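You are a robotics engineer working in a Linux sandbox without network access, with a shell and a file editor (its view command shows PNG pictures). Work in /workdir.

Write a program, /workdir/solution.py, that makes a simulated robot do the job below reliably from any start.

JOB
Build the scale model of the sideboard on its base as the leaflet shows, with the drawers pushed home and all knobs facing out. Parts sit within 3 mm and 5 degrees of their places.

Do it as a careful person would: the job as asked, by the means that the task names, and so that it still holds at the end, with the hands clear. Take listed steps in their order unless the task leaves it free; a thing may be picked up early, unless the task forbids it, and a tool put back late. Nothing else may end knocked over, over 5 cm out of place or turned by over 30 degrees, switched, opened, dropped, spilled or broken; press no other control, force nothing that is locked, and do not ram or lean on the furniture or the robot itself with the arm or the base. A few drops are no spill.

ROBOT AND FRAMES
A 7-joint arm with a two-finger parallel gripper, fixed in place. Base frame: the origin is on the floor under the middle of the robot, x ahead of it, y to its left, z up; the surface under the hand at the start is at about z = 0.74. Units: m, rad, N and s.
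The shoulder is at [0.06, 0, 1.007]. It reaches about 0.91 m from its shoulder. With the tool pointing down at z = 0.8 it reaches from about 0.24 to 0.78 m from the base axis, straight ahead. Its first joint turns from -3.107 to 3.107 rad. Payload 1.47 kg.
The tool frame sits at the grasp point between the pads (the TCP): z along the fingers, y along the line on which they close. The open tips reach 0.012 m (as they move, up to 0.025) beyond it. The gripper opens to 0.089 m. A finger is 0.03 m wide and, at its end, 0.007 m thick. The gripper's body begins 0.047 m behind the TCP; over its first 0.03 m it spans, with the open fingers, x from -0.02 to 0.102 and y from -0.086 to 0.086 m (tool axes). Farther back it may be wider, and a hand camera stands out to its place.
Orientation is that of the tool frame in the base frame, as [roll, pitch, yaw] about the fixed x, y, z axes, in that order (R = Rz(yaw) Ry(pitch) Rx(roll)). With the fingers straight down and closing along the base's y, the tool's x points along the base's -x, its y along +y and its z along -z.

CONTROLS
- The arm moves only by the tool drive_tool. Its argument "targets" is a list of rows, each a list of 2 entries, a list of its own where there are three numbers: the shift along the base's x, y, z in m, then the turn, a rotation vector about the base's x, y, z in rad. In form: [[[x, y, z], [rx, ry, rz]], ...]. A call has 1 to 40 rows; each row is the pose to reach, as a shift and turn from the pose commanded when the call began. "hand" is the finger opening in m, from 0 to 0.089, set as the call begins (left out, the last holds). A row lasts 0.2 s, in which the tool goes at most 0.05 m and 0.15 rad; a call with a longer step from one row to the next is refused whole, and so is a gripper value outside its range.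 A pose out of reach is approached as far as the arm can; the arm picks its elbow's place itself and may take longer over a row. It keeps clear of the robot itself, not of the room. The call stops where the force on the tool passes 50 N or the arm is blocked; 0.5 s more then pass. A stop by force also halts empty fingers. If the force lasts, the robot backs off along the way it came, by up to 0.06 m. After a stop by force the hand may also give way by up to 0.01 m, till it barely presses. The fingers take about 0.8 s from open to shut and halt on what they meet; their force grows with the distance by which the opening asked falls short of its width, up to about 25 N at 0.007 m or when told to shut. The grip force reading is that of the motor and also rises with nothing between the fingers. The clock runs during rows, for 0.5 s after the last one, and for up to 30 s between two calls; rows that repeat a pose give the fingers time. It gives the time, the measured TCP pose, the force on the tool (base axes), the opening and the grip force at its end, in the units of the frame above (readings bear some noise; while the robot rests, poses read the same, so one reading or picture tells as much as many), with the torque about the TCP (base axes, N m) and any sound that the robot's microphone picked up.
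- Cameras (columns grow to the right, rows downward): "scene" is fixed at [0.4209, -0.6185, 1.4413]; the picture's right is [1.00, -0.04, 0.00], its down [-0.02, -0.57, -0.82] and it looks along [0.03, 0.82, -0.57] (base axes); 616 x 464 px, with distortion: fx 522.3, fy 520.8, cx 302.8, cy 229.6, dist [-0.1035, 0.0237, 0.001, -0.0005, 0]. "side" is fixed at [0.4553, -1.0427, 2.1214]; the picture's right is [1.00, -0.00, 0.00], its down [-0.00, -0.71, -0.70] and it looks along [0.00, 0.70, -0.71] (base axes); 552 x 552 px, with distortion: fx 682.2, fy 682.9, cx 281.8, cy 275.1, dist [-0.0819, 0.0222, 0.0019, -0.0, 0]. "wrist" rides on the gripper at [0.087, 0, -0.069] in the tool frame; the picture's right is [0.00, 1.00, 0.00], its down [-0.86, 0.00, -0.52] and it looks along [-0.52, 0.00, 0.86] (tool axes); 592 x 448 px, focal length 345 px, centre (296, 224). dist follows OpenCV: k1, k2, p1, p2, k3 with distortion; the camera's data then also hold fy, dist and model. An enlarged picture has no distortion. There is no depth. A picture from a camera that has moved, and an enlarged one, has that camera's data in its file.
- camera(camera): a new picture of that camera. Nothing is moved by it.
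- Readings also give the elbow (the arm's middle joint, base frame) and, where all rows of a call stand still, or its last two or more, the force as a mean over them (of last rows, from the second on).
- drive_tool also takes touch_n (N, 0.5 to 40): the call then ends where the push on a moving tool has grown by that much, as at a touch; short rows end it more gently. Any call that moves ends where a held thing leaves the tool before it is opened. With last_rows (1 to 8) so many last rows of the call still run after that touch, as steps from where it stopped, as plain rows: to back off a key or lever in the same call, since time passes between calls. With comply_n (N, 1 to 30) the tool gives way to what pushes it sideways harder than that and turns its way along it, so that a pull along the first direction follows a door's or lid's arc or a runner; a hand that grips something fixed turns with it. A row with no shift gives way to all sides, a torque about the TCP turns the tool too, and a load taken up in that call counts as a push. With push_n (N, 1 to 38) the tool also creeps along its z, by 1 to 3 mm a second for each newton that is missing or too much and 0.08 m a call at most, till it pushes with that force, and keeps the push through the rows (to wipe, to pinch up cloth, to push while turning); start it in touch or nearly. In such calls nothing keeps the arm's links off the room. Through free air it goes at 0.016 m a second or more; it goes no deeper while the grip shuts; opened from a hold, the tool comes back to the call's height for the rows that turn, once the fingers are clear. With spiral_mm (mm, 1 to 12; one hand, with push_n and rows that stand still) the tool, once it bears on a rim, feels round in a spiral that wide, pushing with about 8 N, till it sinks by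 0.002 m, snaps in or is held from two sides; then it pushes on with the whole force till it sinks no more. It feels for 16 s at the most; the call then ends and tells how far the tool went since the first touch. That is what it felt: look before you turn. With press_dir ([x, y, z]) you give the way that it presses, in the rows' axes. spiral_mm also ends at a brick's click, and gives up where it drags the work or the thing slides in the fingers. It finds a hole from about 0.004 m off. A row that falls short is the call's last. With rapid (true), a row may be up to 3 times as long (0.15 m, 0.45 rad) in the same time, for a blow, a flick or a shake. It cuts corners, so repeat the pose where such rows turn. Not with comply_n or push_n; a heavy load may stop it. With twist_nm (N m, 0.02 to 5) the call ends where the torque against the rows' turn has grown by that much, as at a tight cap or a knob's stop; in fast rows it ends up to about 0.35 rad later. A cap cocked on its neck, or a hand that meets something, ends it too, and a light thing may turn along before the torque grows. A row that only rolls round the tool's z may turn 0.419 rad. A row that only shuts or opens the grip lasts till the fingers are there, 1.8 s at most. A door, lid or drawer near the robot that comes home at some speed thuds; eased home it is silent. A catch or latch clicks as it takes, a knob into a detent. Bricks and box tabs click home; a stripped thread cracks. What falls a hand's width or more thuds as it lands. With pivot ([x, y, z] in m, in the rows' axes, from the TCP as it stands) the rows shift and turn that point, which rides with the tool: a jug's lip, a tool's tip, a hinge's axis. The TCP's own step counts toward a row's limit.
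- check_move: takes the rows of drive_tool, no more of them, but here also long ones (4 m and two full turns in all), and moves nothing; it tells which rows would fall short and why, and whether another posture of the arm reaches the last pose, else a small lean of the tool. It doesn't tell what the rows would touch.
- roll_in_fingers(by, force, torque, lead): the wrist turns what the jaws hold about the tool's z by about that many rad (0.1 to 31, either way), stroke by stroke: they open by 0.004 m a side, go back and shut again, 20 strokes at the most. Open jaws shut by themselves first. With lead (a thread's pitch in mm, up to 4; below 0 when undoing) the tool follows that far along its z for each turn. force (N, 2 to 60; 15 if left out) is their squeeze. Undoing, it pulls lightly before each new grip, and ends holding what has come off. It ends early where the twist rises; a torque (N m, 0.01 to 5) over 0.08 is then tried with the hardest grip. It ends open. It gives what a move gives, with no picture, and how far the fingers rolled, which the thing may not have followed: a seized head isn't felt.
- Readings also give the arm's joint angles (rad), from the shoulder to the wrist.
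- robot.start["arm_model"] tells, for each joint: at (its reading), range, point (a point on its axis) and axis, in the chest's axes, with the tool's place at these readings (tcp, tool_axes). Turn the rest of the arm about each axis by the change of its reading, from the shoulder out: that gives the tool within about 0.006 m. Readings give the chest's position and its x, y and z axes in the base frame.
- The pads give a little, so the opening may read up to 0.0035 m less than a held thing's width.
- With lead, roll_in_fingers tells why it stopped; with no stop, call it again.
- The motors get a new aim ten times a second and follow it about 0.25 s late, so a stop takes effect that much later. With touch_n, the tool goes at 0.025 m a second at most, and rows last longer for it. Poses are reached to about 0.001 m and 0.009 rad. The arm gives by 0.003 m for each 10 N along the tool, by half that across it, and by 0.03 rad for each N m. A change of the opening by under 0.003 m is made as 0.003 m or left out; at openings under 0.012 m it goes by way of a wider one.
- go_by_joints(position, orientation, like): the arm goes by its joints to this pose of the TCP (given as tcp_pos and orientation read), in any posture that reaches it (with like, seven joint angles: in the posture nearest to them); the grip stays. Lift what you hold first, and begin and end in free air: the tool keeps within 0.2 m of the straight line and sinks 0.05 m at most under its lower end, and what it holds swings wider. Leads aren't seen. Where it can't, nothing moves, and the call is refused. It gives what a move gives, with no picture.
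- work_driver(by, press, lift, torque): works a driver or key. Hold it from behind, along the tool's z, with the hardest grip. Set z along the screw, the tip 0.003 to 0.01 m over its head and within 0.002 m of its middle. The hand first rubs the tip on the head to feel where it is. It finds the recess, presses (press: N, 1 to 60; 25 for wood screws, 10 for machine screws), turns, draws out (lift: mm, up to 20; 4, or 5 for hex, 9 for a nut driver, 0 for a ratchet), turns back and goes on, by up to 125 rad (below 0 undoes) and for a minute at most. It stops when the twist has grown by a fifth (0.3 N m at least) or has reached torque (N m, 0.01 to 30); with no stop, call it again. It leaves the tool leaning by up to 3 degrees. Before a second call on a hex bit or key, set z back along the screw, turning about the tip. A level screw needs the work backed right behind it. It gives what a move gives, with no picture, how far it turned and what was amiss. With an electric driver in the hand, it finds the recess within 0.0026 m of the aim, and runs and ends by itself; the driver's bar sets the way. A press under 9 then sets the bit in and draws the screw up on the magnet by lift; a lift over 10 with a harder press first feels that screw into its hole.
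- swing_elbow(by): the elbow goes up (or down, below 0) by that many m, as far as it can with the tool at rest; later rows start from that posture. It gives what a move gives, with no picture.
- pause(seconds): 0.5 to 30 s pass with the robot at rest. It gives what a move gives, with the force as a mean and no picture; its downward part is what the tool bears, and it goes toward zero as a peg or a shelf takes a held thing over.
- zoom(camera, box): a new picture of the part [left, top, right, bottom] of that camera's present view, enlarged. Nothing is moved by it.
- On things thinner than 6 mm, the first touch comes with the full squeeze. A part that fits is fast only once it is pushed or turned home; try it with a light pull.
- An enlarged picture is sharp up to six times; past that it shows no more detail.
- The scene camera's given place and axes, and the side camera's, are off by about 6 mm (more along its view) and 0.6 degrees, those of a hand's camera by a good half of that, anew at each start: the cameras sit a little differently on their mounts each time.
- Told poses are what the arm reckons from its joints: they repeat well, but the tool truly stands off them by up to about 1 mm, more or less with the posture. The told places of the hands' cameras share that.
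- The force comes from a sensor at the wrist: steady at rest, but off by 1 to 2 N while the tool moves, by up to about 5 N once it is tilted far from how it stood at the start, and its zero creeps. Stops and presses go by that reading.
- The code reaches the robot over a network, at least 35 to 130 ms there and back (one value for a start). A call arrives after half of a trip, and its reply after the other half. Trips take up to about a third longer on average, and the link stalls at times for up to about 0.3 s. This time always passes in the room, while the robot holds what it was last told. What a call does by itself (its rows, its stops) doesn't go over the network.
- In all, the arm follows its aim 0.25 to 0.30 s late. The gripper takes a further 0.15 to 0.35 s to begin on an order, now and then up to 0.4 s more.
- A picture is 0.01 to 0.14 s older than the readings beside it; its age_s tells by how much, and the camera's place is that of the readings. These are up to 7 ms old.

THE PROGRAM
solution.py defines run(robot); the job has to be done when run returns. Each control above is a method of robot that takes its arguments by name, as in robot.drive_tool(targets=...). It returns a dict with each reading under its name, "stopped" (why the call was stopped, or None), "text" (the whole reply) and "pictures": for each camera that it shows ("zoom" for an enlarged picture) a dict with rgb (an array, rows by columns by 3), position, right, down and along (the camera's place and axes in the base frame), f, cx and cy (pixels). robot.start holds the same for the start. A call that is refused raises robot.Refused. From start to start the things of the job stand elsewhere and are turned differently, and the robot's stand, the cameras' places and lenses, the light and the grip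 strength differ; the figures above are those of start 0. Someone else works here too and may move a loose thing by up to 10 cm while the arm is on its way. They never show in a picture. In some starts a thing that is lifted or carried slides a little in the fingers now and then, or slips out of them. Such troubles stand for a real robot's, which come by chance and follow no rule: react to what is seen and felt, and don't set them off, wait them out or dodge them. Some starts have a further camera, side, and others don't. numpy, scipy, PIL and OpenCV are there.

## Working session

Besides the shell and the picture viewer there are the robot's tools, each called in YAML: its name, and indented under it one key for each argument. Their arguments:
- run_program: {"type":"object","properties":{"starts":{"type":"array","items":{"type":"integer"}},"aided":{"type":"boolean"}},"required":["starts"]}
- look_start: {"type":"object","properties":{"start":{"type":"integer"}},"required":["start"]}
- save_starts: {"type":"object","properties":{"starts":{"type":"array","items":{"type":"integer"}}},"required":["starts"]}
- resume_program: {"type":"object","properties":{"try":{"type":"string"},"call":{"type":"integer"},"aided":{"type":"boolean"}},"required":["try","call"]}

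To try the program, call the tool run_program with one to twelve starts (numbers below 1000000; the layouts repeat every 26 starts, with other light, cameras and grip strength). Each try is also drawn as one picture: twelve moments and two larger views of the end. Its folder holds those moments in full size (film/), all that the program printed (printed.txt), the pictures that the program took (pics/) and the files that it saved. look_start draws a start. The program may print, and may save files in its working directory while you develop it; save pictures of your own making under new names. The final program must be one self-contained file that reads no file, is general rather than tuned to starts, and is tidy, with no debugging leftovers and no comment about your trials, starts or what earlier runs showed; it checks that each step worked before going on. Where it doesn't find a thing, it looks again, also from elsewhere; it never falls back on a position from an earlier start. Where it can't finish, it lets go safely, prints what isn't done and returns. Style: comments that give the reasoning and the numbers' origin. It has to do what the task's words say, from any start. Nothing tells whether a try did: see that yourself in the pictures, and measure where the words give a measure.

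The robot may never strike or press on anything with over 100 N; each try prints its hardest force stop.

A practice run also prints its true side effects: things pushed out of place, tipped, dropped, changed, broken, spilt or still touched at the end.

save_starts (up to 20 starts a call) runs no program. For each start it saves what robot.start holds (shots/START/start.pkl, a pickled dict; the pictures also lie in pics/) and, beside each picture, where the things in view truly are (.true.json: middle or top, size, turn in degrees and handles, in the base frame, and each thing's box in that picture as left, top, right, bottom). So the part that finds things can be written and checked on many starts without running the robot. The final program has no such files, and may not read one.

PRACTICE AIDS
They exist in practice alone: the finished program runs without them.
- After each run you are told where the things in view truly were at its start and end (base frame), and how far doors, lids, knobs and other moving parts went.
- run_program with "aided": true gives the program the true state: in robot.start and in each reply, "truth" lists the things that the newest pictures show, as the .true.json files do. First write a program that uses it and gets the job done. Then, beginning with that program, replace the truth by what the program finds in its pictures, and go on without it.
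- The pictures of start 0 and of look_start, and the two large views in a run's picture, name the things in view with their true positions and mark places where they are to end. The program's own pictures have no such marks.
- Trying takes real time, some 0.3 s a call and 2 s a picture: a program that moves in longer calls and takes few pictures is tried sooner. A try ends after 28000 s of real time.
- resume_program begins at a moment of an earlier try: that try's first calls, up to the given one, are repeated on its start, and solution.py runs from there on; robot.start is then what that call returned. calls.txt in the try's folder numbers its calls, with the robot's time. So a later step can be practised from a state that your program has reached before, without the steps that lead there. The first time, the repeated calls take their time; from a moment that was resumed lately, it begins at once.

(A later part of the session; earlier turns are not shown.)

```bash
cd /workdir && sed -n 360,713p src/f_job.py
```

```text
            if fit.score < 0.8:
                found = locate(views, part.shape, before, leeway(span, span, 0, 0, 0, turn),
                               leeway(2, 2, 0.4 * slack, 0.5 * slack, 0.5 * slack, 1.5), self.bench.obstacles(part), step=grid)
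                fit = found if found.score > fit.score + 0.05 else fit
        if fit.score < 0.7:
            raise Trouble(f"the {part.kind.name} is not where it was")
        part.frame = levelled(part.kind, fit.frame)
        return distance(part.frame, before) < 4 and angle_between(part.frame, before) < 3

    def look_at_seat(self, part, place):
        """Measures a part that has been let go at its place; if the hand hides it, also from the front."""
        arm, views, along = self.arm, [], np.abs(place.way @ place.frame[:3, :3])
        arm.go(arm.joints.within_reach(shifted(arm.aim, 30 * Z)), hand=max(arm.opening, 50.0) / 1000)
        for rolls in (None, (135, -135), (-135, 135)):
            if rolls:
                self.bench.move_to_view(place.frame[:3, 3], 260, rolls=(*rolls, 90, -90, 0), slants=(31, 15))
            views += self.look_round(part, place, place.frame)[0]
            fit = locate(views, part.shape, place.frame, leeway(*(2 + 11 * along), 0, 1.2, 0), leeway(*(1 + along), 1, 1, 1),
                         self.bench.obstacles(part), place.frame)
            print(f"  seated: {apply(inverse(place.frame), fit.frame[:3, 3]).round(1)} {angle_between(fit.frame, place.frame):.1f} {fit.score:.2f}/{fit.shown:.0f} proud {place.proud(fit.frame, part.shape.points).max():.1f}")  # DEV
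            if fit.score > 0.7 and fit.shown > 45 and not part.strayed:
                break
        other = self.other_way(views, part, fit)[1]
        if other:
            part.frame = other.frame
            raise Trouble(f"the {part.kind.name} is the wrong way round")
        if fit.score < 0.6 or not place.holds(fit.frame):
            raise Trouble(f"the {part.kind.name} is not in its place")
        part.frame = fit.frame

    # ------------------------------------------------------------------------ handling

    def raise_board(self, part, raising):
        """Clamps the edge of a lying board and swings it up."""
        arm, start = self.arm, raising.start
        arm.grip(raising.opening)
        if arm.go(shifted(start, 20 * way_out(start))) or arm.feel(start) > 1.5:
            raise Trouble(f"the fingers met something on their way to the {part.kind.name}")
        arm.grip(0.0)
        if arm.go(raising.end, 5.0):
            raise Trouble(f"the {part.kind.name} cannot be raised")
        part.frame = raising.frame

    def straddle(self, tool):
        """Brings the fingers, from above, round a board that is as wide as they open; gives the pose they reach.

        One finger goes down beside its edge first and pushes it along by 2 mm. That puts the other
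        edge just where the second finger comes down, which its chamfer then lets pass.
        """
        arm, side, down = self.arm, tool[:3, 1], tool[:3, 2]
        ahead = shifted(rolled(tool, 1, -5), 3 * side)
        arm.go(shifted(ahead, -10 * down))
        tool = shifted(tool, (1.6 - arm.feel(shifted(ahead, 2 * down), 3.0)) * down - 2 * side)
        arm.follow(line(arm.aim, rolled(tool, 1, -5), 1.5) + [rolled(tool, 1, angle) for angle in (-5, -4, -3, -2, -1, 0, 0)])
        return tool

    def pick(self, part, grasp, place):
        """Takes the part and lifts it free; from inside the place, it is drawn out the way it went in."""
        arm = self.arm
        tool = part.frame @ grasp.tool
        there = distance(arm.aim, tool) < 1
        stopped = not there and arm.go(shifted(tool, (grasp.depth + 5) * way_out(tool)))
        if grasp.width == WIDEST and not stopped:
            tool, there = self.straddle(tool), True
        floor = fingers(grasp.width + 5).at(shifted(tool, -2.5 * Z)).gap(self.bench.obstacles()) < 0
        if floor and grasp.depth < 6 and not stopped:
            # The tips ride over a thin edge's chamfer unless they are pressed down beside it.
            arm.grip(min(grasp.width + 5, WIDEST))
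            arm.feel(shifted(tool, -4 * Z), 3.0)
            arm.rub([arm.aim] * 3, 11.0)
        elif stopped or not there and arm.feel(tool) > 1.0:
            raise Trouble(f"the fingers met something on their way to the {part.kind.name}")
        arm.grip(grasp.squeeze)
        self.part, self.grasp, self.held, start = part, grasp, inverse(grasp.closed), arm.aim
        if not self.holding():
            self.release(part.frame)
            raise Trouble(f"the fingers did not close on the {part.kind.name}")
        if place.contains(part.frame):
            stuck = arm.feel(shifted(tool, -(place.stroke + 5) * place.way), 8.0)
        else:
            holder = self.bench.holder_of(part)
            self.origin = Place(part.kind, part.frame, -Z, 18, holder=holder, bare=not holder)
            stuck = arm.go(shifted(tool, 20 * Z), 10.0)
        arm.aim = arm.at
        if stuck or not self.holding():
            # It may have slid till the pads met a thinner spot; then it is lowered before they open.
            if self.loaded() and not stuck:
                arm.feel(start)
            self.release(arm.at @ self.held if stuck else part.frame)
            raise Trouble(f"the {part.kind.name} did not come along")

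    def drag(self, part, tool, end):
        """Slides the part over the bench under the fingertips, whose rubber grips better than the bench."""
        arm = self.arm
        arm.go(shifted(tool, 6 * Z))
        arm.feel(shifted(tool, -3 * Z), 4.0)
        held = inverse(part.frame) @ arm.aim
        arm.rub([shifted(frame, (part.frame - frame)[2, 3] * Z) @ held for frame in line(part.frame, end, 5.0)], 6.0)
        part.frame = end
        part.frame = toppled(part)
        arm.go(shifted(arm.aim, 25 * Z))

    def slide_in(self, way, length, slack, force, tries):
        """Feels along the way by a length, giving way to chamfers; gives whether less than the slack is left."""
        arm, unloaded = self.arm, self.arm.force
        goal = shifted(arm.aim, length * way)
        for _ in range(tries):
            left = arm.feel(goal, force)
            print(f"  left {left - slack:.1f} short {((arm.force - unloaded) @ self.bench.base.frame[:3, :3]).round(1)}")  # DEV
            if left < slack:
                return True
            # Pressed 2 mm further, about 5 N, a chamfer pushes towards the opening.
            stop = arm.aim
            arm.follow([shifted(stop, min(left, 2.0) * way)] * 2)
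            push = arm.force - unloaded
            aside = push - (push @ way) * way
            print(f"  left {left - slack:.1f} push {(push @ self.bench.base.frame[:3, :3]).round(1)}")  # DEV
            if np.linalg.norm(aside) < 0.4 and -push @ way > 1.5:
                break
            nudge = 0.5 * aside / max(np.linalg.norm(aside), 0.7)
            goal = shifted(goal, nudge)
            arm.go(shifted(stop, nudge - way) if -push @ way > 1.0 else shifted(arm.aim, nudge))
        return False

    def insert(self, place, short):
        """From 3 mm before the place's stroke, goes in till the part is short of home by so much; gives whether it got there."""
        arm, length, unloaded = self.arm, 3 + place.stroke - short, self.arm.force
        if place.stroke > 40:
            # A part that lands on a corner turns in the fingers at about 3 N and drags the loose wall's top
            # aside; after 6 mm of that the shelf falls. So the first 3.5 mm are a gentle move of their own.
            if not self.slide_in(place.way, 6.5, 0.3, 2.5, 3) or (unloaded - arm.force) @ place.way > 1.3:
                return False
            length -= 6.5
        # The walls would tip if a drawer were pushed far beyond home.
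        beyond = 0.0 if short else 2.0 if place.lift.any() else 3.5
        return self.slide_in(place.way, length + beyond, place.slack + beyond, 5.0, 4)

    def put(self, place, goal):
        """Brings the held part along the place's way, by touch, and lets it go."""
        arm, part, obstacles = self.arm, self.part, self.bench.obstacles(self.part)

        def before(shift, gap):
            return shifted(shift @ goal @ inverse(self.held), place.lift - (place.stroke + gap) * place.way)

        def let_go_at():
            effort, short = self.planner.effort_at(place, goal @ inverse(self.held), self.grasp, obstacles)
            if effort == np.inf:
                raise Trouble(f"the {part.kind.name} has slid too far in the fingers")
            return short

        let_go_at()
        arm.travel(before(np.eye(4), 25), obstacles, part.shape.solids.at(self.held))
        start, short = before(self.look_in_hand(place), 4), let_go_at()
        # The clearances are 0.4 mm a side, so tries 0.7 mm apart cannot pass over the opening.
        across = [0.7 * axis for axis in goal[:3, :3].T if abs(axis @ place.way) < 0.5]
        leading = goal[:3, :3].T @ place.way * part.kind.size / 2
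        for offset in np.dot([(0, 0), *sorted(itertools.product(range(-3, 4), repeat=2), key=np.linalg.norm)[:25]], across):
            for _ in range(3):
                if arm.go(start, rest=4):
                    raise Trouble(f"the {part.kind.name} touched something")
                start, short = before(self.look_in_hand(place), 4), let_go_at()
                if distance(start, arm.at) < 2.0 and angle_between(start, arm.at) < 0.4:
                    break
            # Any turn brings a new error with it. So what is left of one stays, and the leading face is aimed.
            miss = apply(start @ self.held, leading) - apply(arm.at @ self.held, leading)
            start = shifted(arm.aim, (arm.at - arm.aim)[:3, 3] + miss) if angle_between(start, arm.at) < 0.7 else start
            arm.go(shifted(start, place.way + offset))
            if self.insert(place, short):
                self.release(goal if place.cost else shifted(goal, -short * place.way))
                return
        raise Trouble(f"the {part.kind.name} does not go in")

    def release(self, frame):
        arm = self.arm
        arm.grip(np.clip(arm.opening + 5, self.grasp.release, WIDEST))
        if self.grasp.width == WIDEST:
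            # It stays wedged in the open fingers. Rolling the outer one down past the rack's rim gives it 1 mm of play.
            side = max((-1, 1), key=lambda side: fingers(WIDEST).at(shifted(rolled(arm.aim, side, 11), 4 * Z)).gap(self.bench.obstacles(self.part)))
            arm.follow([rolled(arm.aim, side, angle) for angle in (*range(12), 11)], touch_n=10.0)
        self.part.frame, self.part = frame, None
        arm.go(shifted(arm.aim, (self.grasp.depth + 6) * way_out(arm.aim)), 15.0)

    def carry_out(self, step, place):
        """Does a step on the way to the place."""
        part = step.part
        tool, planner = part.frame @ step.tool, self.planner
        # The way of raising is worked out anew, for the pose that has just been measured.
        raising = step.raising and planner.raising(part, step.grasp, self.bench.obstacles(part))[1]
        if isinstance(step, Drag):
            self.drag(part, tool, step.end)
            return
        if step.raising:
            if not raising:
                return
            self.raise_board(part, raising)
        self.pick(part, step.grasp, place)
        self.put(step.place, step.goal)

    def push_home(self, part, place):
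        """Pushes the part where it stands proudest, with shut fingertips; gives whether it felt home."""
        arm, kind = self.arm, part.kind
        # A drawer is pushed by its knob, and the others on top: in the middle, or at an end that is up.
        points = [(0, -46, -3)] if kind is DRAWER else [kind.size * (x, 0, 0.5) for x in (0, -0.35, 0.35)]
        proud = place.proud(part.frame, points)
        point = points[proud.argmax() if np.ptp(proud) > 2 else 0]
        back = -(proud.max() + 6) * place.way
        with supposing(part, place.frame):
            home = self.planner.press_on(part, apply(place.frame, point), place.way, [pose(back / 2), pose(back)])
        if home is None:
            raise Trouble(f"the fingers cannot get at the {kind.name}")
        arm.travel(shifted(home, back), self.bench.obstacles(), opening=0.0)
        unloaded = arm.force
        left = arm.feel(shifted(home, 2 * place.way), 4.0) - 2
        touched = left > -2 or (unloaded - arm.force) @ place.way > 1.5
        print(f"  pushed {left:.1f} {touched}")  # DEV
        if left > 1.5 and kind is PLANK:
            # It rests on the tenons. Turns 1 mm apart cannot pass over their 1.2 mm chamfers.
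            arm.rub([shifted(arm.aim, spin(Z, 360 * radius)[:3, 0] * radius) for radius in np.linspace(0.5, 3.5, 36)], 5.0)
            left = (home - arm.at)[:3, 3] @ place.way
            print(f"  rubbed {left:.1f}")  # DEV
        arm.go(shifted(home, back), 15.0)
        return touched and left < 1.5

    def seat(self, part, place):
        """Sees that a part at its place is home, and pushes it if it is not."""
        def proud():
            return place.proud(part.frame, part.shape.points).max()

        for _ in range(3):
            felt_home = proud() > 1.0 and self.push_home(part, place)
            self.look_at_seat(part, place)
            # The pictures tell the depth to about 1.5 mm; a touch is surer.
            if proud() < (4.0 if felt_home else 2.2):
                part.frame, part.seated = place.frame, True
                return
        raise Trouble(f"the {part.kind.name} does not go home")

    def set_down(self, place=None):
        """Gets the held part out of the hand; gives whether it now stands at a known spot.

        Given the place that it is bound for, a spot is chosen from which it can get there.
        """
        arm, part = self.arm, self.part
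        stuck = place and place.contains(arm.at @ self.held) and arm.feel(shifted(arm.aim, -place.way * place.stroke), 8.0) > 5
        if not stuck:
            # From another spot the next try is not the same as the one that failed.
            stage = place and self.holding() and self.planner.way_down(part, self.grasp, self.held, place)
            for spot, goal in filter(None, (stage, (self.origin, self.origin.frame))):
                with contextlib.suppress(Trouble):
                    if self.holding():
                        self.put(spot, goal)
                        return True
            # It goes in nowhere, so it is lowered onto whatever is at the spot that it came from.
            # If it is not held as it was, it may hang lower by as much as the grasp was deep.
            hanging = pose(self.grasp.depth * Z * (not self.holding())) @ self.held
            with contextlib.suppress(Trouble):
                if self.loaded():
                    arm.travel(shifted(self.origin.frame @ self.grasp.tool, 50 * Z), self.bench.obstacles(part),
                               part.shape.solids.at(self.held) + part.shape.solids.at(hanging))
            if self.loaded():
                arm.feel(shifted(arm.aim, (TABLE - 3 - part.shape.solids.at(arm.aim @ self.held).span(Z)[0]) * Z))
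        if self.loaded():
            self.release(arm.at @ self.held)
        return False

    def recover(self, part, place):
        """Frees the hand and finds out where the part is now."""
        arm = self.arm
        if self.loaded() and self.set_down(place):
            return
        spot = (arm.at @ self.held if self.part else part.frame)[:3, 3]
        self.part = None
        arm.go(arm.joints.within_reach(shifted(arm.aim, 40 * way_out(arm.aim))), 15.0)
        self.bench.find_again(part, spot)
        if not self.bench.review():
            raise Trouble("a part that was seated has gone")

    def choose(self, place):
        """The next step towards filling the place. Parts that have strayed come first: they may lean on their fellows."""
        parts = self.bench.at_hand(place.kind)
        for group in [[part] for part in parts if part.strayed] + [[part for part in parts if not part.strayed]]:
            step = group and self.planner.next_step(group, place)
            if step:
                return step
        return None

    def fill(self, place):
        """Brings a part home to the place, and begins anew from wherever a mishap leaves it."""
        part = max(self.bench.at_hand(place.kind), key=lambda part: place.holds(part.frame))
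        tried_seating, troubles = False, []
        stuck = f"no {place.kind.name} can be taken so that it goes in its place"
        for _ in range(20):
            try:
                inside = place.holds(part.frame)
                tried_seating = inside and not tried_seating
                if tried_seating:
                    self.seat(part, place)
                    self.planner.tried.clear()
                    return
                step = self.planner.next_step([part], place) if inside else self.choose(place)
                if not step:
                    raise Trouble(stuck)
                part = step.part
                self.planner.tried.append(part.frame @ step.tool)
                if self.come_over(step):
                    self.carry_out(step, place)
            except Trouble as trouble:
                print(f"Trying again: {trouble}.")
                troubles.append(str(trouble))
                self.recover(part, place)
                if troubles.count(stuck) > 1 or troubles.count(troubles[-1]) > 4:
                    raise
        raise Trouble(f"the {place.kind.name} could not be brought home")

    def unfilled(self, steps):
        """The places of these steps that have no part yet."""
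        places = [place.at(self.bench.base.frame) for step in steps for place in step]
        return [place for place in places if not any(part.seated and place.holds(part.frame) for part in self.bench.parts)]

    def build(self):
        """Does the steps in their order, and reviews the model after each."""
        for count in range(1, len(STEPS) + 1):
            # The order within a step is free, and taking the other parts may free one that has fallen among them.
            for _ in range(3):
                for place in self.unfilled(STEPS[:count]):
                    try:
                        self.fill(place)
                    except Trouble as trouble:
                        print(f"Leaving this place for now: {trouble}.")
                self.bench.review()
                if not self.unfilled(STEPS[:count]):
                    break
            else:
                raise Trouble(f"step {count + 1} of the leaflet cannot be finished")


def run(robot):
    arm = Arm(robot)
    bench = Bench(arm)
    builder = Builder(arm, bench)
    try:
        arm.unfold()
        bench.survey()
        builder.build()
    except (Trouble, robot.Refused) as trouble:
        missing = [place.kind.name for place in builder.unfilled(STEPS)] if bench.base else ["all parts"]
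        print(f"Stopped: {trouble}. Not in place: {', '.join(missing)}.")
        with contextlib.suppress(Trouble, robot.Refused):
            if builder.loaded():
                builder.set_down()
    else:
        print("The sideboard is built.")
    with contextlib.suppress(Trouble, robot.Refused):
        arm.rise(TABLE + 300)
```

```bash
cd /workdir && cat src/d_kit.py
```

```text
# ---------------------------------------------------------------------------- the kit
# Sizes were measured in rectified close-ups of the hand camera. Each part has the model's
# axes, as it stands in the model, and its origin in the middle of its main body.

UPRIGHT, FACE_UP = np.eye(4), spin(X, -90)


class Handle:
    """Where a part can be pinched: the fingers come from up to the point and close along the axis.

    depths are how far the tips may pass the point, the best first. Handles with a cost of 2 or
    more are for parts that have fallen over. A board that lies can be raised by a handle with a
    lever, which is the length from there to the opposite edge.
    """

    def __init__(self, point, up, axis, width, depths, cost=0.0, rolls=(0,), lever=0.0, steepest=60):
        self.point, self.up, self.axis, self.width = np.array(point, float), up, axis, width
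        self.depths, self.cost, self.rolls, self.lever = depths, cost, rolls, lever
        self.pitches = [pitch for pitch in (0, -8, 8, -18, 18, -30, 30, -45, 45, -60, 60) if abs(pitch) <= steepest]


class Grasp:
    """The tool's pose in the part's frame. It is pitched about the closing axis, and rolled off it."""

    PAD = np.array([(x, 0, -z) for x in np.linspace(-15, 15, 11) for z in range(38)])

    def __init__(self, handle, turn, depth, flip, pitch, roll):
        up, closing = handle.up, flip * handle.axis
        square = np.eye(4)
        square[:3, :3] = np.c_[np.cross(closing, -up), closing, -up]
        square = square @ spin(Y, pitch)
        tool = square @ spin(X, roll)
        # The patch of the pad that lies on the part is centred under the handle's point.
        pad = apply(tool, self.PAD)
        heights = pad @ up - (pad @ up).min()
        patch = pad[heights <= depth].mean(0)
        self.depth = depth + handle.width / 2 * abs(np.sin(np.radians(roll)))
        tip = handle.point - patch + up * (patch @ up - (pad @ up).min() - self.depth)
        behind = pose(-tip_reach(handle.width) * Z)
        self.tool = turn @ shifted(tool, tip) @ behind
        # A thin part turns to lie flat between the pads; a wide one mostly stays as it was met.
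        self.flat = turn @ shifted(square, tip) @ behind
        self.closed = self.flat if handle.width < 20 else self.tool
        self.point, self.up = apply(turn, handle.point), turn[:3, :3] @ up
        self.lever = handle.lever * (not roll)
        # 6 mm a side clears the error of a located part, and 3.5 mm frees one that is let go.
        self.width, self.opening = handle.width, min(handle.width + 12, WIDEST)
        self.release = np.clip(handle.width + 7, 12.0, WIDEST)
        # 12 mm under the width gives the full squeeze, and keeps the tips off the bench if they miss.
        self.squeeze = handle.width - 12 if handle.width > 24 else 0.0
        self.cost = handle.cost + handle.depths.index(depth) + abs(pitch) / 20 + abs(roll) / 4


class Kind:
    """A sort of part. alike lists the axes about which half a turn leaves it the same.

    size is that of its main body. Between two moves it may be set on the bench, turned as in rests.
    """

    def __init__(self, name, shape, size, alike, handles, rests=()):
        self.name, self.shape, self.size, self.handles, self.rests = name, shape, np.array(size), handles, rests
        self.alike = [np.eye(4)] + [spin(axis, 180) for axis in alike]
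        self.body = Shape([block(*size)])

    def grasps(self):
        """All ways to pinch it, the plainest first."""
        grasps = [Grasp(handle, *choice) for handle in self.handles for choice in itertools.product(
            self.alike, handle.depths, (-1, 1), handle.pitches, handle.rolls)]
        distinct = {tuple(grasp.tool.round(2).ravel()): grasp for grasp in reversed(grasps)}.values()
        return sorted((grasp for grasp in distinct if hand(max(grasp.opening - 2, grasp.width + 1)).at(grasp.tool).gap(self.shape.solids) > 0),
                      key=lambda grasp: grasp.cost)

    def nearest(self, frame, other):
        """The pose, among those that look the same as frame, that is turned least from other."""
        return min((frame @ turn for turn in self.alike), key=lambda option: angle_between(option, other))

    def mistakes(self):
        """The turns after which its body has nearly the same outline, but the part is another way round."""
        turns = []
        for vector in Rotation.create_group("O").as_rotvec():
            turn = pose(turn=vector)
            if (np.abs(np.abs(turn[:3, :3]) @ self.size - self.size).max() < 21
                    and all(angle_between(self.nearest(turn, other), other) > 1 for other in turns)):
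                turns.append(turn)
        return turns


def wall_kind(name, sides):
    """An upright, 10 x 80 x 90 with 7 mm tenons; grooves and a shelf ledge on the given sides."""
    blocks = [block(10, 65, 90), block((-1.7 if -1 in sides else -5, 1.7), 75, 90)]
    blocks += [block((5 * s, 9 * s), 64, (-7, -3), 0.4) for s in sides]
    handles = [Handle((0, 0, 45), Z, X, 10, (22,)), Handle((0, 0, 45), Z, Y, 80, (22,), 2)]
    for end in (-1, 1):
        blocks += [block(10, (37.5 * end, 40 * end), 90), block(6, (14 * end, 28 * end), 104, 1.2, 0.2)]
        blocks += [block((5 * s, 9 * s), (29 * end, 32 * end), (-3, 0), 0.4) for s in sides]
        handles += [Handle((12 * end, 0, 45), Z, Y, 80, (26,), 2), Handle((0, 40 * end, 25), end * Y, X, 10, (22,), 2)]
        handles += [Handle((5 * end, 0, z), end * X, Y, 80, (8,), 2) for z in (0, 30)]
    # Where the open hand has no room, a lying upright is fetched by its ledge, or else by a tenon.
    handles += [Handle((9, 0, -5), X, Z, 4, (3.2,), 3, steepest=8)]
    handles += [Handle((-3, y, z), -X, Y, 14, (6.5,), 5, steepest=0) for y in (-21, 21) for z in (-61.5, 61.5) if len(sides) < 2]
    # On its ledge it lies with its top down by 4.8 degrees.
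    rests = [spin(Y, 94.8), spin(X, 90)] + [spin(Y, -90), spin(X, -90)] * (len(sides) < 2)
    return Kind(name, Shape(blocks), (10, 80, 90), [Z] * (len(sides) - 1), handles, sorted(rests, key=lambda rest: abs(rest[2, 1])))


def shelf_kind(name, length):
    # On the tray the tips pass below the shelf, and there is room to lean the fingers.
    handles = [Handle((x, 0, 3), Z, Y, 56, (10, 4.7), 1.5 * (x > 0), (0, -12, 12)) for x in (0, length / 2 - 18)]
    handles += [Handle((0, 0, 3), Z, X, length, (4.7,), 2)] * (length < WIDEST)
    return Kind(name, Shape([block(length, 56, 6, 0.8)]), (length, 56, 6), (X, Y, Z), handles, [UPRIGHT])


def board_handles(length, middles):
    """A board's handles on its upper edge, and others on all edges for when it has fallen."""
    handles = [Handle((x, 0, 44.5), Z, Y, 4, (16, 6), 0, (0, -4, 4), 89) for x in middles]
    handles += [Handle((0, 0, -44.5), -Z, Y, 4, (16, 6), 2, lever=89)]
    for side in (-1, 1):
        handles += [Handle((x * (length / 2 - 10), 0, 44.5 * side), side * Z, Y, 4, (16, 6), 2) for x in (-1, 1)]
        handles += [Handle((side * length / 2, 0, z), side * X, Y, 4, (16, 6), 2, lever=length) for z in (-28, 0, 28)]
        # Where no finger gets under it, it is carried by two opposite edges to a rack's rim.
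        for axis, width in ((X, length), (Z, 89))[length > WIDEST:]:
            handles += [Handle((0, 2 * side, 0), side * Y, axis, width, (depth,), cost + (width == WIDEST), steepest=steepest)
                        for depth, cost, steepest in ((8, 2, 18), (3.2, 3, 0))]
    return handles


def board_kind(name, length):
    return Kind(name, Shape([block(length, 4, 89, 0.8)]), (length, 4, 89), (X, Y, Z), board_handles(length, [0]))


WALL_X = np.array([-174.0, -72.0, 0.0, 72.0, 174.0])
BAY_X = (WALL_X[1:] + WALL_X[:-1]) / 2
END, DIVIDER = wall_kind("end", (1,)), wall_kind("divider", (-1, 1))
WIDE_SHELF, NARROW_SHELF = shelf_kind("wide shelf", 91), shelf_kind("narrow shelf", 61)
WIDE_BOARD, NARROW_BOARD = board_kind("wide backboard", 98), board_kind("narrow backboard", 68)
# A door is taken beside its knob; it has five dark slats on both faces.
DOOR = Kind("door", Shape([block(98, 4, 89, 0.8), block(7.5, (-10, -4), (34.5, 40.5))],
                          marks=[block((x - 3.8, x + 3.8), 4.3, 62, 0.0) for x in range(-30, 31, 15)]), (98, 4, 89), (),
            board_handles(98, [-23, 23]) + [Handle((0, -10, 37.5), -Y, X, 7.5, (7,), 2)])
BOARDS = WIDE_BOARD, NARROW_BOARD, DOOR
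# Only the front, above the knob, can be held while a drawer goes in. The other handles fetch it.
DRAWER = Kind("drawer", Shape([block(61, (-36, -31), 41, 0.6), block(9.5, (-46, -36), 9.5, None),
                               block((-29, -26), (-31, 36), (-20.5, 15.5)), block((26, 29), (-31, 36), (-20.5, 15.5)),
                               block(52, (33, 36), (-20.5, 15.5)), block(52, (-31, 33), (-20.5, -17.5))]), (59, 72, 39), (),
              [Handle((0, -33.5, 20.5), Z, Y, 5, (12,)), Handle((0, 12, 15.5), Z, X, 58, (25,), 0.5),
               Handle((-27.5, 0, 15.5), Z, X, 3, (15,), 1), Handle((27.5, 0, 15.5), Z, X, 3, (15,), 1),
               Handle((0, 34.5, 15.5), Z, Y, 3, (15,), 1), Handle((0, 12, -20.5), -Z, X, 58, (25,), 2),
               Handle((0, -36, 0), -Y, X, 61, (14,), 2), Handle((0, 36, 0), Y, X, 58, (25,), 2),
               Handle((-29, 0, 0), -X, Y, 72, (20,), 2), Handle((29, 0, 0), X, Y, 72, (20,), 2),
               # At the end of the arm's reach it is pinched across its nearest rim.
               Handle((0, -33.5, 20.5), Z, X, 61, (18,), 2), Handle((0, 28, 15.5), Z, X, 58, (18,), 2),
               Handle((-22, 0, 15.5), Z, Y, 72, (14,), 2), Handle((22, 0, 15.5), Z, Y, 72, (14,), 2)],
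              [UPRIGHT, FACE_UP])
# No finger fits between the two planks, so the second one is held by its upper 6 mm only.
PLANK = Kind("top plank", Shape([block(370, 41.6, 11)], [block((x - 3.25, x + 3.25), 14.5, (-5.5, 2)) for x in WALL_X]),
             (370, 41.6, 11), (Z,),
             [Handle((0, 0, 5.5), Z, Y, 41.6, (9,)), Handle((0, 0, 5.5), Z, Y, 41.6, (6,), 1, steepest=18),
              Handle((0, 0, -5.5), -Z, Y, 41.6, (9,), 2), Handle((0, 20.8, 0), Y, Z, 11, (22,), 2)], [UPRIGHT])

BASE_TOP = TABLE + 32.0
BASE = Shape([block(364, 80, (-11, 0)), block(320, 106, (-32, -17), None)],
             [block((x - 3.25, x + 3.25), (13.75 * s, 28.25 * s), (-8, 0)) for x in WALL_X for s in (-1, 1)])


class Place:
    """Where a part of a kind belongs, and the straight way on which it gets there.

    stroke is the length of that way from where the part first could touch the model. A part
    may be let go short of home by one of the given lengths, to be pushed the rest of the way.
    """

    def __init__(self, kind, frame, way, stroke, shorts=(0.0,), holder=None, bare=False):
        self.kind, self.frame, self.way, self.stroke, self.shorts, self.holder = kind, frame, way, stroke, shorts, holder
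        # How far short of it a touch may come. On the bare bench any touch will do; a board's height
        # in the hand is only known to 1.5 mm, but nothing can stop it that near home.
        self.slack = np.inf if bare else 2.7 if kind in BOARDS else 1.2
        # What it costs to get on from here, if the part is only set down to be taken anew.
        self.cost = 0.0
        # A drawer is carried above its floor, by about half of its 2 mm of room under the ledges.
        self.lift = 1.2 * Z * (abs(way @ Z) < 0.5)

    def at(self, frame):
        return Place(self.kind, frame @ self.frame, frame[:3, :3] @ self.way, self.stroke, self.shorts)

    def proud(self, frame, points):
        """How far short of home these points of a part at this pose are."""
        return (apply(self.frame, points) - apply(self.kind.nearest(frame, self.frame), points)) @ self.way

    def contains(self, frame):
        """Whether the middle of a part at this pose is on the way in."""
        offset = (frame - self.frame)[:3, 3]
        return np.linalg.norm(np.cross(offset, self.way)) < 5 and abs(offset @ self.way) < self.stroke + 2

    def holds(self, frame):
        """Whether a part at this pose is on the way in and the right way round, though perhaps not home."""
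        return self.contains(frame) and angle_between(self.kind.nearest(frame, self.frame), self.frame) < 8


# The leaflet's steps 2 to 8; the base of step 1 is already on its jig. Walls sink by their
# 7 mm tenons, shelves rest on ledges 42 mm up, and the backboards stop the drawers.
BAYS = [(BAY_X[k], WIDE_SHELF, WIDE_BOARD) for k in (0, 3)] + [(BAY_X[k], NARROW_SHELF, NARROW_BOARD) for k in (1, 2)]
STEPS = [
    [Place(END, pose((WALL_X[k], 0, 45)) @ spin(Z, turn), -Z, 7) for k, turn in ((4, 180), (0, 0))],
    [Place(DIVIDER, pose((x, 0, 45)), -Z, 7) for x in WALL_X[3:0:-1]],
    [Place(shelf, pose((x, 0, 45)), -Z, 48) for x, shelf, _ in BAYS],
    [Place(board, pose((x, 35, 44.5)), -Z, 90) for x, _, board in BAYS],
    [Place(DRAWER, pose((BAY_X[k], -3, z + 20.5)), Y, 73, (0, 12)) for k, z in ((1, 0), (2, 0), (1, 48))],
    [Place(DOOR, pose((BAY_X[k], -35, 44.5)), -Z, 90) for k in (0, 3)],
    [Place(PLANK, pose((0, y, 95.5)), -Z, 7, np.arange(0, 8.6, 0.5)) for y in (21, -21)],
]


class Holder:
    """A rack or tray with its origin on the bench top; each spot may hold one of its kinds.

    sideways tells which kinds also fit a spot when turned over, and by which turns.
    """

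    def __init__(self, name, blocks, spots, kinds, outlines, slot=None, sideways=()):
        slots = [block(*(np.add(spot[k], (-slot[k] / 2, slot[k] / 2)) for k in (0, 1)), (8, blocks[0][1][2]))
                 for spot in spots if slot]
        self.name, self.shape, self.kinds = name, Shape(blocks, slots, spacing=4.0), kinds
        self.spots, self.sideways = [pose(spot) for spot in spots], dict(sideways)
        self.members = [(Shape(blocks, spacing=5.0), np.eye(4)), *zip(outlines, self.spots)]
        self.full = Shape.joined(self.members)


# Parts stand 8 mm above the bench in the racks' slots; the shelves lie on two rails.
WALL_RACK = Holder("rack of uprights", [block(222, 100, (0, 24.5))], [(46 * k, 0, 60) for k in range(-2, 3)],
                   [END] * 2 + [DIVIDER] * 3, [Shape([block(10, 80, 90)], spacing=5.0)] * 5, (12, 84),
                   {PLANK: [spin(Y, 90)]})
BOARD_RACK = Holder("rack of boards", [block(116, 218, (0, 25))], [(0, 38 * k - 95, 52.5) for k in range(6)],
                    [DOOR, NARROW_BOARD, WIDE_BOARD] * 2,
                    [Shape([block(length, 4, 89, 0.8)], spacing=5.0) for length in (98, 98, 68, 68, 98, 98)], (102, 4.8),
                    {kind: [spin(Y, 90)] + [spin(Y, -90)] * (kind is DOOR) for kind in BOARDS})
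TRAY = Holder("tray", [block(208, 132, (0, 4), None), block(210, (-66, -30), (4, 18)), block(210, (30, 66), (4, 18))],
              [(x, y, 21) for x in (-47, 62) for y in (-48, 48)], [WIDE_SHELF, NARROW_SHELF] * 2,
              [WIDE_SHELF.shape] * 2 + [NARROW_SHELF.shape] * 2)
# The leaflet leans back by 30 degrees from its lower edge; the second box is its prop.
LEAFLET = Shape.joined([(Shape([block(422, (0, 3), (2, 304))], spacing=8.0), spin(X, -30))])
LEAFLET.solids += Solids.of([block(422, (60, 170), (0, 100))])
```

```bash
cd /workdir && cat src/e_bench.py
```

```text
# ---------------------------------------------------------------------------- the bench

BENCH_TOP = Solids.of([block(3000, 3000, (TABLE - 100, TABLE))])
ON_BENCH = pose(TABLE * Z)
# Along and across the base, this covers all of the bench that the arm reaches.
WORK_AREA = (-750, 800), (-350, 480)


class Part(Thing):
    """A part of the kit, or a holder."""

    def __init__(self, kind, frame):
        super().__init__(kind.shape, frame, kind)
        self.seated = self.strayed = False


def resting(shape, turn=np.eye(4)):
    """The pose of the shape, turned so, on the bench top under the robot's origin."""
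    return shifted(turn, (TABLE - shape.solids.at(turn).span(Z)[0]) * Z)


def levelled(kind, frame):
    """The pose, but level if a board lies nearly so, and on the bench if it nearly touches: a fit is less exact than that."""
    if kind in BOARDS and abs(frame[2, 1]) > np.cos(np.radians(2.5)):
        frame = turned(frame, frame[:3, 3], np.cross(frame[:3, 1], Z) * frame[2, 1], np.degrees(1))
    sunk = TABLE - kind.shape.solids.at(frame).span(Z)[0]
    return shifted(frame, sunk * Z * (sunk > -1.5))


def redness(views, points, blockers):
    """(R - G) / (R + G) at each point: below 0 on the green bench, about 0.2 on the dark wood."""
    total = sum(view.colours(points) * view.shows(points, blockers)[:, None] for view in views)
    return (total[:, 0] - total[:, 1]) / (total[:, 0] + total[:, 1] + 1)


class Bench:
    """What stands where, and the looks by which it is found out."""

    def __init__(self, arm):
        self.arm, self.base, self.fixtures, self.holders, self.parts = arm, None, [], [], []
        self.green = self.top = None
        self.cameras = [Camera(arm.robot, name) for name in arm.robot.start["pictures"] if name != "wrist"]

    def things(self, *without):
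        return [thing for thing in self.fixtures + self.holders + self.parts if thing not in without]

    def obstacles(self, *without):
        return BENCH_TOP + solids_of(self.things(*without))

    def holder_of(self, part):
        return next((holder for holder in self.holders if holder.solids().gap(part.solids()) < 2), None)

    def at_hand(self, kind):
        """The loose parts of a kind, without those that another lies on."""
        loose = [part for part in self.parts if part.kind is kind and not part.seated]
        return [part for part in loose if all(
            part.shape.solids.at(shifted(part.frame, 6 * Z)).gap(other.solids()) > min(0, part.solids().gap(other.solids())) - 2
            for other in loose if other is not part)] or loose

    def move_to_view(self, point, away, **choices):
        self.arm.travel(self.arm.view_poses(point, away, self.obstacles(), **choices)[0], self.obstacles(), opening=WIDEST)

    def look_at(self, point, away, points=(), **choices):
        self.move_to_view(point, away, **choices)
        return self.arm.look(points)

    def watch(self, points, margin=15.0):
        """A view of the points from each fixed camera."""
        return [View(camera.picture(camera.whole.told, points, margin), camera.lens, self.arm.solids())
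                for camera in self.cameras]

    def sweep(self, bearings, radius):
        """Pictures straight down from 0.6 m above the bench, well above all that stands on it."""
        tools = [self.arm.joints.from_polar([bearing, radius, TABLE + 490, 0, 0, -31.1]) for bearing in bearings]
        if distance(tools[-1], self.arm.at) < distance(tools[0], self.arm.at):
            tools.reverse()
        views = []
        for tool in tools:
            self.arm.travel(tool, self.obstacles(), opening=WIDEST)
            views.append(self.arm.look())
        return views

    def detect(self, plan, shape, rests, count, known, headings=360, plausible=lambda frame: True):
        """Up to count good fits of the shape that overlap neither each other nor the known things."""
        blockers, spread = solids_of(known), leeway(6, 6, 0.7, 0.3, 0.3, 4)
        fits = []
        for rest in rests:
            for guess in plan.candidates(shape, rest, 3 + 2 * count, headings):
                # From above, a drawer looks much the same whichever way it is turned.
                for turn in (0, 90, 180, 270) if shape is DRAWER.shape else (0,):
                    start = turned(guess, guess[:3, 3], Z, turn)
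                    fits.append(refine(plan.views, shape, start, spread, blockers, reaches=(6, 3, 2)))
        found = []
        for fit in sorted(fits, key=lambda fit: -fit.evidence):
            solids = shape.solids.at(fit.frame)
            if len(found) < count and fit.score > 0.62 and solids.gap(blockers) > -4 and plausible(fit.frame):
                found.append(fit)
                blockers += solids
        return found

    def find_base(self, views):
        def fits_from(guess):
            # Until the camera's seat is known the views disagree, so each is fitted by itself.
            return [refine([view], BASE, guess, leeway(6, 6, 3, 0.3, 0.3, 4), Solids(), reaches=(8, 5, 3, 2)) for view in views]

        guesses = Plan(views, np.eye(4), (-300, 850), (-850, 850)).candidates(BASE, pose(BASE_TOP * Z), 5, 180)
        fits = max(map(fits_from, guesses), key=lambda fits: sum(fit.evidence for fit in fits))
        best = max(fits, key=lambda fit: fit.evidence)
        if best.evidence < 25:
            raise Trouble("the base is not to be seen")
        frame = pose((*best.frame[:2, 3], BASE_TOP)) @ spin(Z, heading(best.frame[:3, 0]))
        self.base = Thing(BASE, frame if frame[:2, 1] @ frame[:2, 3] > 0 else frame @ spin(Z, 180))

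    def calibrate(self, views):
        """Fits the base, which is level and at a known height, together with the camera's seat.

        It takes views from near and far, with the hand turned as it will be at work. The seat is
        off by up to 10 mm, too far for the edges to draw it in. So the base is first found in
        each view by itself: the shift of the camera that makes these agree is the first guess.
        """
        lens, base = self.arm.camera.lens, self.base
        lens.offset = np.eye(4)
        rows, places, close_ups = [np.r_[0, 0, 0, 3 * Z]], [3 * BASE_TOP], []
        for x, away, roll, slant in ((0, 330, 0, 0), (-90, 240, 90, 31), (0, 240, 0, 31), (90, 240, -90, 31)):
            view = self.look_at(apply(base.frame, (x, 0, 0)), away, rolls=(roll, 0), slants=(slant, 15))
            fit = locate([view], BASE, base.frame, leeway(24, 24, 12, 0, 0, 1), leeway(5, 5, 5, 0.3, 0.3, 1),
                         Solids(), step=2.0)
            close_ups.append(view)
            if fit.score > 0.7:
                rows += list(np.c_[-view.told[:3, :3], np.eye(3)])
                places += list(fit.frame[:3, 3])
        guess = np.linalg.lstsq(np.r_[rows, 0.1 * np.eye(6)[:3]], np.r_[places, 0, 0, 0], rcond=None)[0]
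        lens.offset = pose(guess[:3])
        fit = refine(views + close_ups, BASE, pose((*guess[3:5], BASE_TOP), turn_of(base.frame)),
                     leeway(8, 8, 0.3, 0.05, 0.05, 2), Solids(), reaches=(6, 4, 3, 2, 1, 0.6), calibrate=True)
        if fit.score < 0.75:
            lens.offset = np.eye(4)
            raise Trouble("the base does not fit its pictures")
        base.frame = fit.frame

    def find_leaflet(self, views):
        """It stands somewhere behind the base and matters only as an obstacle."""
        def fit_from(frame, span):
            return locate(views, LEAFLET, frame, leeway(span, span, 0, 0, 0, span / 3.5), leeway(8, 8, 1, 0.5, 0.5, 3),
                          Solids(), step=5.0)

        guesses = [self.base.frame @ pose((x, y, TABLE - BASE_TOP)) for x in (-160, 0, 160) for y in (180, 330)]
        fits = [fit_from(fit_from(guess, 80).frame, 30) for guess in guesses]
        best = max(fits, key=lambda fit: fit.shown * (fit.score - 0.4))
        return [Thing(LEAFLET, best.frame)] if best.score > 0.45 else []

    def map_top(self, views):
        """Notes where the bare green top shows, on a 10 mm grid; its hull is the bench's outline."""
        grid = np.array(list(itertools.product(range(-700, 700, 10), range(-400, 300, 10), [TABLE - BASE_TOP])))
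        points = apply(self.base.frame, grid)
        red = redness(views, points, Solids())
        green = (red < np.percentile(red, 15) / 2).reshape(140, 70).astype(np.uint8)
        green = cv2.morphologyEx(green, cv2.MORPH_OPEN, np.ones((3, 3))).ravel() > 0
        self.top = cv2.convexHull(points[green, :2].astype(np.float32))
        # It will be bare, too, where the loose parts and their shadows are now.
        covered = solids_of(self.parts).grown(30.0).contain(points) & [self.inside(point) > 0 for point in points]
        self.green = points[green | covered, :2]

    def inside(self, point):
        """How far the point lies within the bench's outline."""
        return cv2.pointPolygonTest(self.top, (float(point[0]), float(point[1])), True)

    def bare_spots(self, size, part):
        """Poses, square to the base, on patches of this size that are free for the part; those within easy reach first."""
        scaled = 2 * self.green @ self.base.frame[:2, :2] / size
        filled = cKDTree(scaled).query_ball_point(scaled, 1.0, p=np.inf, return_length=True)
        patch, things, taken = Solids.of([block(*size, (TABLE, TABLE + 50))]), solids_of(self.things(part)), []
        for k in np.argsort(np.abs(np.linalg.norm(self.green - self.arm.joints.shoulder[:2], axis=1) - 520)):
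            if filled[k] >= 0.97 * filled.max() and all(np.linalg.norm(scaled[k] - other) > 0.85 for other in taken):
                spot = pose((*self.green[k], 0)) @ spin(Z, heading(self.base.frame[:3, 0]))
                if patch.at(spot).gap(things) > 5:
                    taken.append(scaled[k])
                    yield spot

    def find_kit(self, views):
        """The holders and the loose parts, roughly. Until stock is taken, a holder counts as full."""
        plan = Plan(views, self.base.frame, *WORK_AREA)
        holders, parts = [], []
        for kind in (TRAY, BOARD_RACK, WALL_RACK):
            found = self.detect(plan, kind.full, [ON_BENCH], 1, self.fixtures + holders, 360 if kind is TRAY else 180)
            if not found:
                raise Trouble(f"the {kind.name} is not to be seen")
            holders.append(Part(kind, found[0].frame))
            holders[-1].shape = kind.full

        def dark(frame):
            return np.median(redness(views, apply(frame, np.linspace((-170, 0, 6), (170, 0, 6), 30)), Solids())) > 0.06

        for kind, count, options in ((PLANK, 2, {"headings": 180, "plausible": dark}), (DRAWER, 3, {})):
            found = self.detect(plan, kind.shape, [resting(kind.shape)], count, self.fixtures + holders + parts, **options)
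            if len(found) < count:
                raise Trouble(f"a {kind.name} is not to be seen")
            parts += [Part(kind, fit.frame) for fit in found]
        self.holders, self.parts = holders, parts

    def take_stock(self, thing):
        """Looks down on a holder from three sides and tells which part stands in which spot."""
        holder = thing.kind
        spots = np.array([spot[:3, 3] for spot in holder.spots])
        along = np.eye(3)[np.ptp(spots, axis=0).argmax()]
        top = holder.full.solids.span(Z)[1] * Z
        corners = thing.solids().corners()
        views = [self.look_at(apply(thing.frame, top + offset * along), 230, corners) for offset in (-90, 0, 90)]
        thing.frame = refine(views, holder.full, thing.frame, leeway(3, 3, 0.5, 0.2, 0.2, 1), self.obstacles(thing),
                             reaches=(3, 2, 1)).frame
        fits = {}
        for k, spot in enumerate(holder.spots):
            blockers = Shape.joined(holder.members[:k + 1] + holder.members[k + 2:]).solids.at(thing.frame)
            for kind in set(holder.kinds):
                # Uprights may lean in their slots, about their feet.
                foot = thing.frame @ spot @ pose(kind.shape.solids.span(Z)[0] * Z)
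                spans = leeway(1, 1, 0, 0, 4 * (holder is WALL_RACK), 0)
                turns = (0,) if any(turn[2, 2] > 0 for turn in kind.alike[1:]) else (0, 180)
                fits[k, kind] = max((locate(views, kind.shape, thing.frame @ spot @ spin(Z, turn), spans,
                                            leeway(2, 2, 0.5, 2, 2, 1), blockers, foot) for turn in turns),
                                    key=lambda fit: fit.evidence)
        kinds = max(itertools.permutations(holder.kinds), key=lambda order: sum(fits[entry].evidence for entry in enumerate(order)))
        thing.shape = holder.shape
        self.parts += [Part(kind, fits[k, kind].frame) for k, kind in enumerate(kinds)]

    def settle(self, camera, views):
        """Corrects a fixed camera's pose by what the hand camera has found; gives whether that worked."""
        things = [thing for thing in self.things() if thing.shape is not LEAFLET]
        whole, told = Shape.joined([(thing.shape, thing.frame) for thing in things]), camera.whole.told
        # It is told to within about 6 mm and 0.6 degrees; the search covers three times that.
        fit = locate(views, whole, np.eye(4), leeway(0, 0, 0, 2, 2, 2), leeway(6, 6, 12, 0.5, 0.5, 0.5),
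                     self.obstacles(*things), told, step=4.0)
        camera.lens.offset = inverse(told) @ inverse(fit.frame) @ told
        return fit.score > 0.6

    def survey(self):
        """Finds everything; while something is missing, pictures from other places are added."""
        views, calibrated = [], False
        for bearings, radius in ((range(-90, 109, 33), 560), (range(-75, 106, 30), 420), (range(-80, 101, 20), 640)):
            views += self.sweep(bearings, radius)
            try:
                if not calibrated:
                    self.find_base(views)
                    self.fixtures = [self.base] + self.find_leaflet(views)
                    self.calibrate(views)
                    self.fixtures = [self.base] + (self.find_leaflet(views) or self.fixtures[1:])
                    calibrated = True
                self.find_kit(views)
                self.map_top(views)
                break
            except Trouble as trouble:
                missing = trouble
        else:
            raise missing
        outline = solids_of([self.base] + self.holders).corners()
        watched = []
        for holder in sorted(self.holders, key=lambda holder: heading(holder.frame[:3, 3])):
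            self.take_stock(holder)
            watched.append(self.watch(outline, 30.0))
        self.cameras = [camera for camera, views in zip(self.cameras, zip(*watched)) if self.settle(camera, views)]

    def review(self):
        """Looks at the whole model; gives whether all that was seated is still there. What has gone counts as loose."""
        middle, corners = apply(self.base.frame, 50 * Z), self.base.solids().grown(50.0).corners()
        views = self.watch(corners) + [self.look_at(middle, 330, rolls=(135, -135, 90, -90, 0), slants=(31, 15))]
        seated = [part for part in self.parts if part.seated]
        for part in seated:
            fit = refine(views, part.shape, part.frame, leeway(1, 1, 1, 1, 1, 1), self.obstacles(part))
            print(f"  review {part.kind.name} {fit.score:.2f} {fit.shown:.0f}")  # DEV
            # Parts in place score 0.7 and more; empty places get up to 0.6 from their neighbours' edges.
            part.seated = fit.score > 0.6 or fit.shown < 30
        return all(part.seated for part in seated)

    def follow_holder(self, views, holder, missing):
        """Finds a holder anew, since it is loose, and moves its parts with it."""
        moving = [holder] + [part for part in self.parts if self.holder_of(part) is holder]
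        whole = Shape.joined([(thing.shape, inverse(holder.frame) @ thing.frame) for thing in moving if thing is not missing])
        known = self.things(missing, *moving)
        fit = refine(views, whole, holder.frame, leeway(3, 3, 0.3, 0.1, 0.1, 2), solids_of(known), reaches=(4, 2, 1))
        if fit.score < 0.6:
            plan = Plan(views, holder.frame @ spin(Z, -60), (-300, 300), (-300, 300))
            fit = next(iter(self.detect(plan, whole, [ON_BENCH], 1, known, 120)), Fit(holder.frame))
        change = fit.frame @ inverse(holder.frame)
        for thing in moving:
            thing.frame = change @ thing.frame

    def remeasure(self, views, middle, part, *unseen):
        """Measures the loose parts that this one may have knocked; an upright leans in its slot by up to 9 degrees."""
        for other in self.parts:
            if other is not part and not other.seated and np.linalg.norm(other.frame[:3, 3] - middle) < 100:
                foot = other.frame @ pose(other.shape.solids.span(Z)[0] * Z)
                fit = locate(views, other.shape, other.frame, leeway(3, 3, 0, 0, 12 * (other.kind in (END, DIVIDER)), 0),
                             leeway(2, 2, 0.5, 1, 2, 2), self.obstacles(other, *unseen), foot)
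                if fit.score > 0.6:
                    other.frame = fit.frame

    def room_for(self, part):
        """Gives a test of whether the part could lie at a pose, if it may overlap others by so much."""
        # It may stand in a holder's slot, reach 3.4 mm into the model's grooves, and push loose parts aside.
        loose = [other for other in self.parts if other is not part and not other.seated]
        solid = self.obstacles(part, *self.holders, *loose)
        taken = sum((other.kind.body.solids.at(other.frame).grown(1.5) for other in loose), solids_of(self.holders))

        def test(frame, overlap=6.0):
            return (self.inside(frame[:3, 3]) > 0 and not taken.contain(frame[None, :3, 3])[0]
                    and part.kind.body.solids.at(frame).gap(solid, 0.0) > -overlap)

        return test

    def recognise(self, views, part, guesses):
        """Takes the best of the guesses at the part's body, tried each way round; gives whether one fits."""
        kind, blockers, spread, room = part.kind, self.obstacles(part), leeway(4, 4, 4, 6, 6, 6), self.room_for(part)

        def best_first(fits, overlap):
            return sorted((fit for fit in fits if room(fit.frame, overlap) and kind.shape.solids.at(fit.frame).gap(blockers) < 5),
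                          key=lambda fit: -fit.evidence)

        swaps = {tuple(np.abs(turn).round().ravel()): turn for turn in kind.mistakes()}.values()
        bodies = best_first((refine(views, kind.body, guess @ turn, spread, blockers, reaches=(8, 5, 2, 1))
                             for guess in [part.frame, *guesses] if room(guess, 12.0) for turn in swaps), 9.0)
        fits = best_first((refine(views, kind.shape, body.frame @ turn, spread, blockers, reaches=(6, 3, 2, 1, 0.6))
                           for body in bodies[:3] for turn in kind.mistakes()), 5.0)
        stay = refine(views, kind.shape, part.frame, spread / 4, blockers)
        # A few edges fit by chance almost anywhere, so a new pose needs about a whole view's worth.
        # Where its other ways round look the same, it keeps the one it had.
        best = max([stay] + [fit for fit in fits if fit.evidence > 50], key=lambda fit: fit.evidence + 30 * (fit is stay))
        print("  recognised", [(round(float(f.score), 2), round(f.shown), f.frame[:3, 3].round().tolist()) for f in [stay] + fits[:3]])  # DEV
        if best.score < 0.7:
            return False
        part.frame = levelled(kind, best.frame)
        return True

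    def flat_guesses(self, plan, kind):
        """Likely poses of a part that lies on the bench, or flat on a holder, on the base or on the model."""
        turns = [turn for _, turn in sorted(zip(kind.size, (spin(Y, 90), spin(X, 90), UPRIGHT)), key=lambda side: side[0])]
        rests, bearers = [resting(kind.body, turn) for turn in turns], self.obstacles().grown(4.0)
        guesses = [guess for rest in rests[:1 if kind is PLANK else 3] for guess in plan.candidates(kind.body, rest, 10, 180)]
        for thing in [self.base, *self.holders[:1], *[part for part in self.parts if part.seated][:1]]:
            raised = plan.candidates(kind.body, shifted(rests[0], (thing.solids().span(Z)[1] - TABLE) * Z), 25, 180)
            guesses += [guess for guess in raised if bearers.contain(guess[None, :3, 3] - kind.size.min() / 2 * Z)[0]][:6]
        return guesses

    def search_near(self, views, part, middle):
        """Brings the things round the middle up to date, then looks for the part among the edges that are left."""
        for holder in self.holders:
            if np.linalg.norm(holder.frame[:3, 3] - middle) < 200:
                self.follow_holder(views, holder, part)
        self.remeasure(views, middle, part, part)
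        strays, room = Strays(views, middle, self.things(part)), self.room_for(part)
        guesses = self.flat_guesses(Plan(views, pose(middle), (-300, 300), (-300, 300)), part.kind)
        for span in (70, 150):
            guesses += strays.poses(part.kind.body, np.r_[middle[:2] - span, TABLE], middle + (span, span, 75), room)[:8]
        found = self.recognise(views, part, guesses)
        if found:
            self.remeasure(views, part.frame[:3, 3], part)
        return found

    def look_about(self, middle):
        """Six views of a spot from places far apart, and those of the fixed cameras."""
        arm = self.arm
        tools = arm.view_poses(middle, 300, self.obstacles())
        chosen, views = tools[:1], []
        while len(chosen) < min(6, len(tools)):
            chosen.append(max(tools, key=lambda tool: min(distance(tool @ MOUNT, other @ MOUNT) for other in chosen)))
        for tool in sorted(chosen, key=lambda tool: arm.joints.polar(tool)[3]):
            arm.travel(tool, self.obstacles(), opening=WIDEST)
            # The arm may hide the spot from the fixed cameras, so they look at the start and at the end.
            views += [arm.look()] + (self.watch(middle, 170.0) if not views else [])
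        return views + self.watch(middle, 170.0)

    def find_again(self, part, spot):
        """Looks for a part that has fallen or been moved: round the spot first, then all over the bench."""
        part.strayed = True
        for radius in (560, 420, 640, None):
            over_base = self.base.solids().gap(Solids(np.eye(3), spot, (0, 0, 500))) < 0
            middle = np.r_[spot[:2], 45 + (BASE_TOP if over_base else TABLE)]
            if self.search_near(self.look_about(middle), part, middle):
                return
            if radius:
                views = self.sweep(range(-84, 109, 16), radius)
                self.recognise(views, part, self.flat_guesses(Plan(views, self.base.frame, *WORK_AREA), part.kind))
                spot = part.frame[:3, 3]
        raise Trouble(f"the {part.kind.name} is lost")
```

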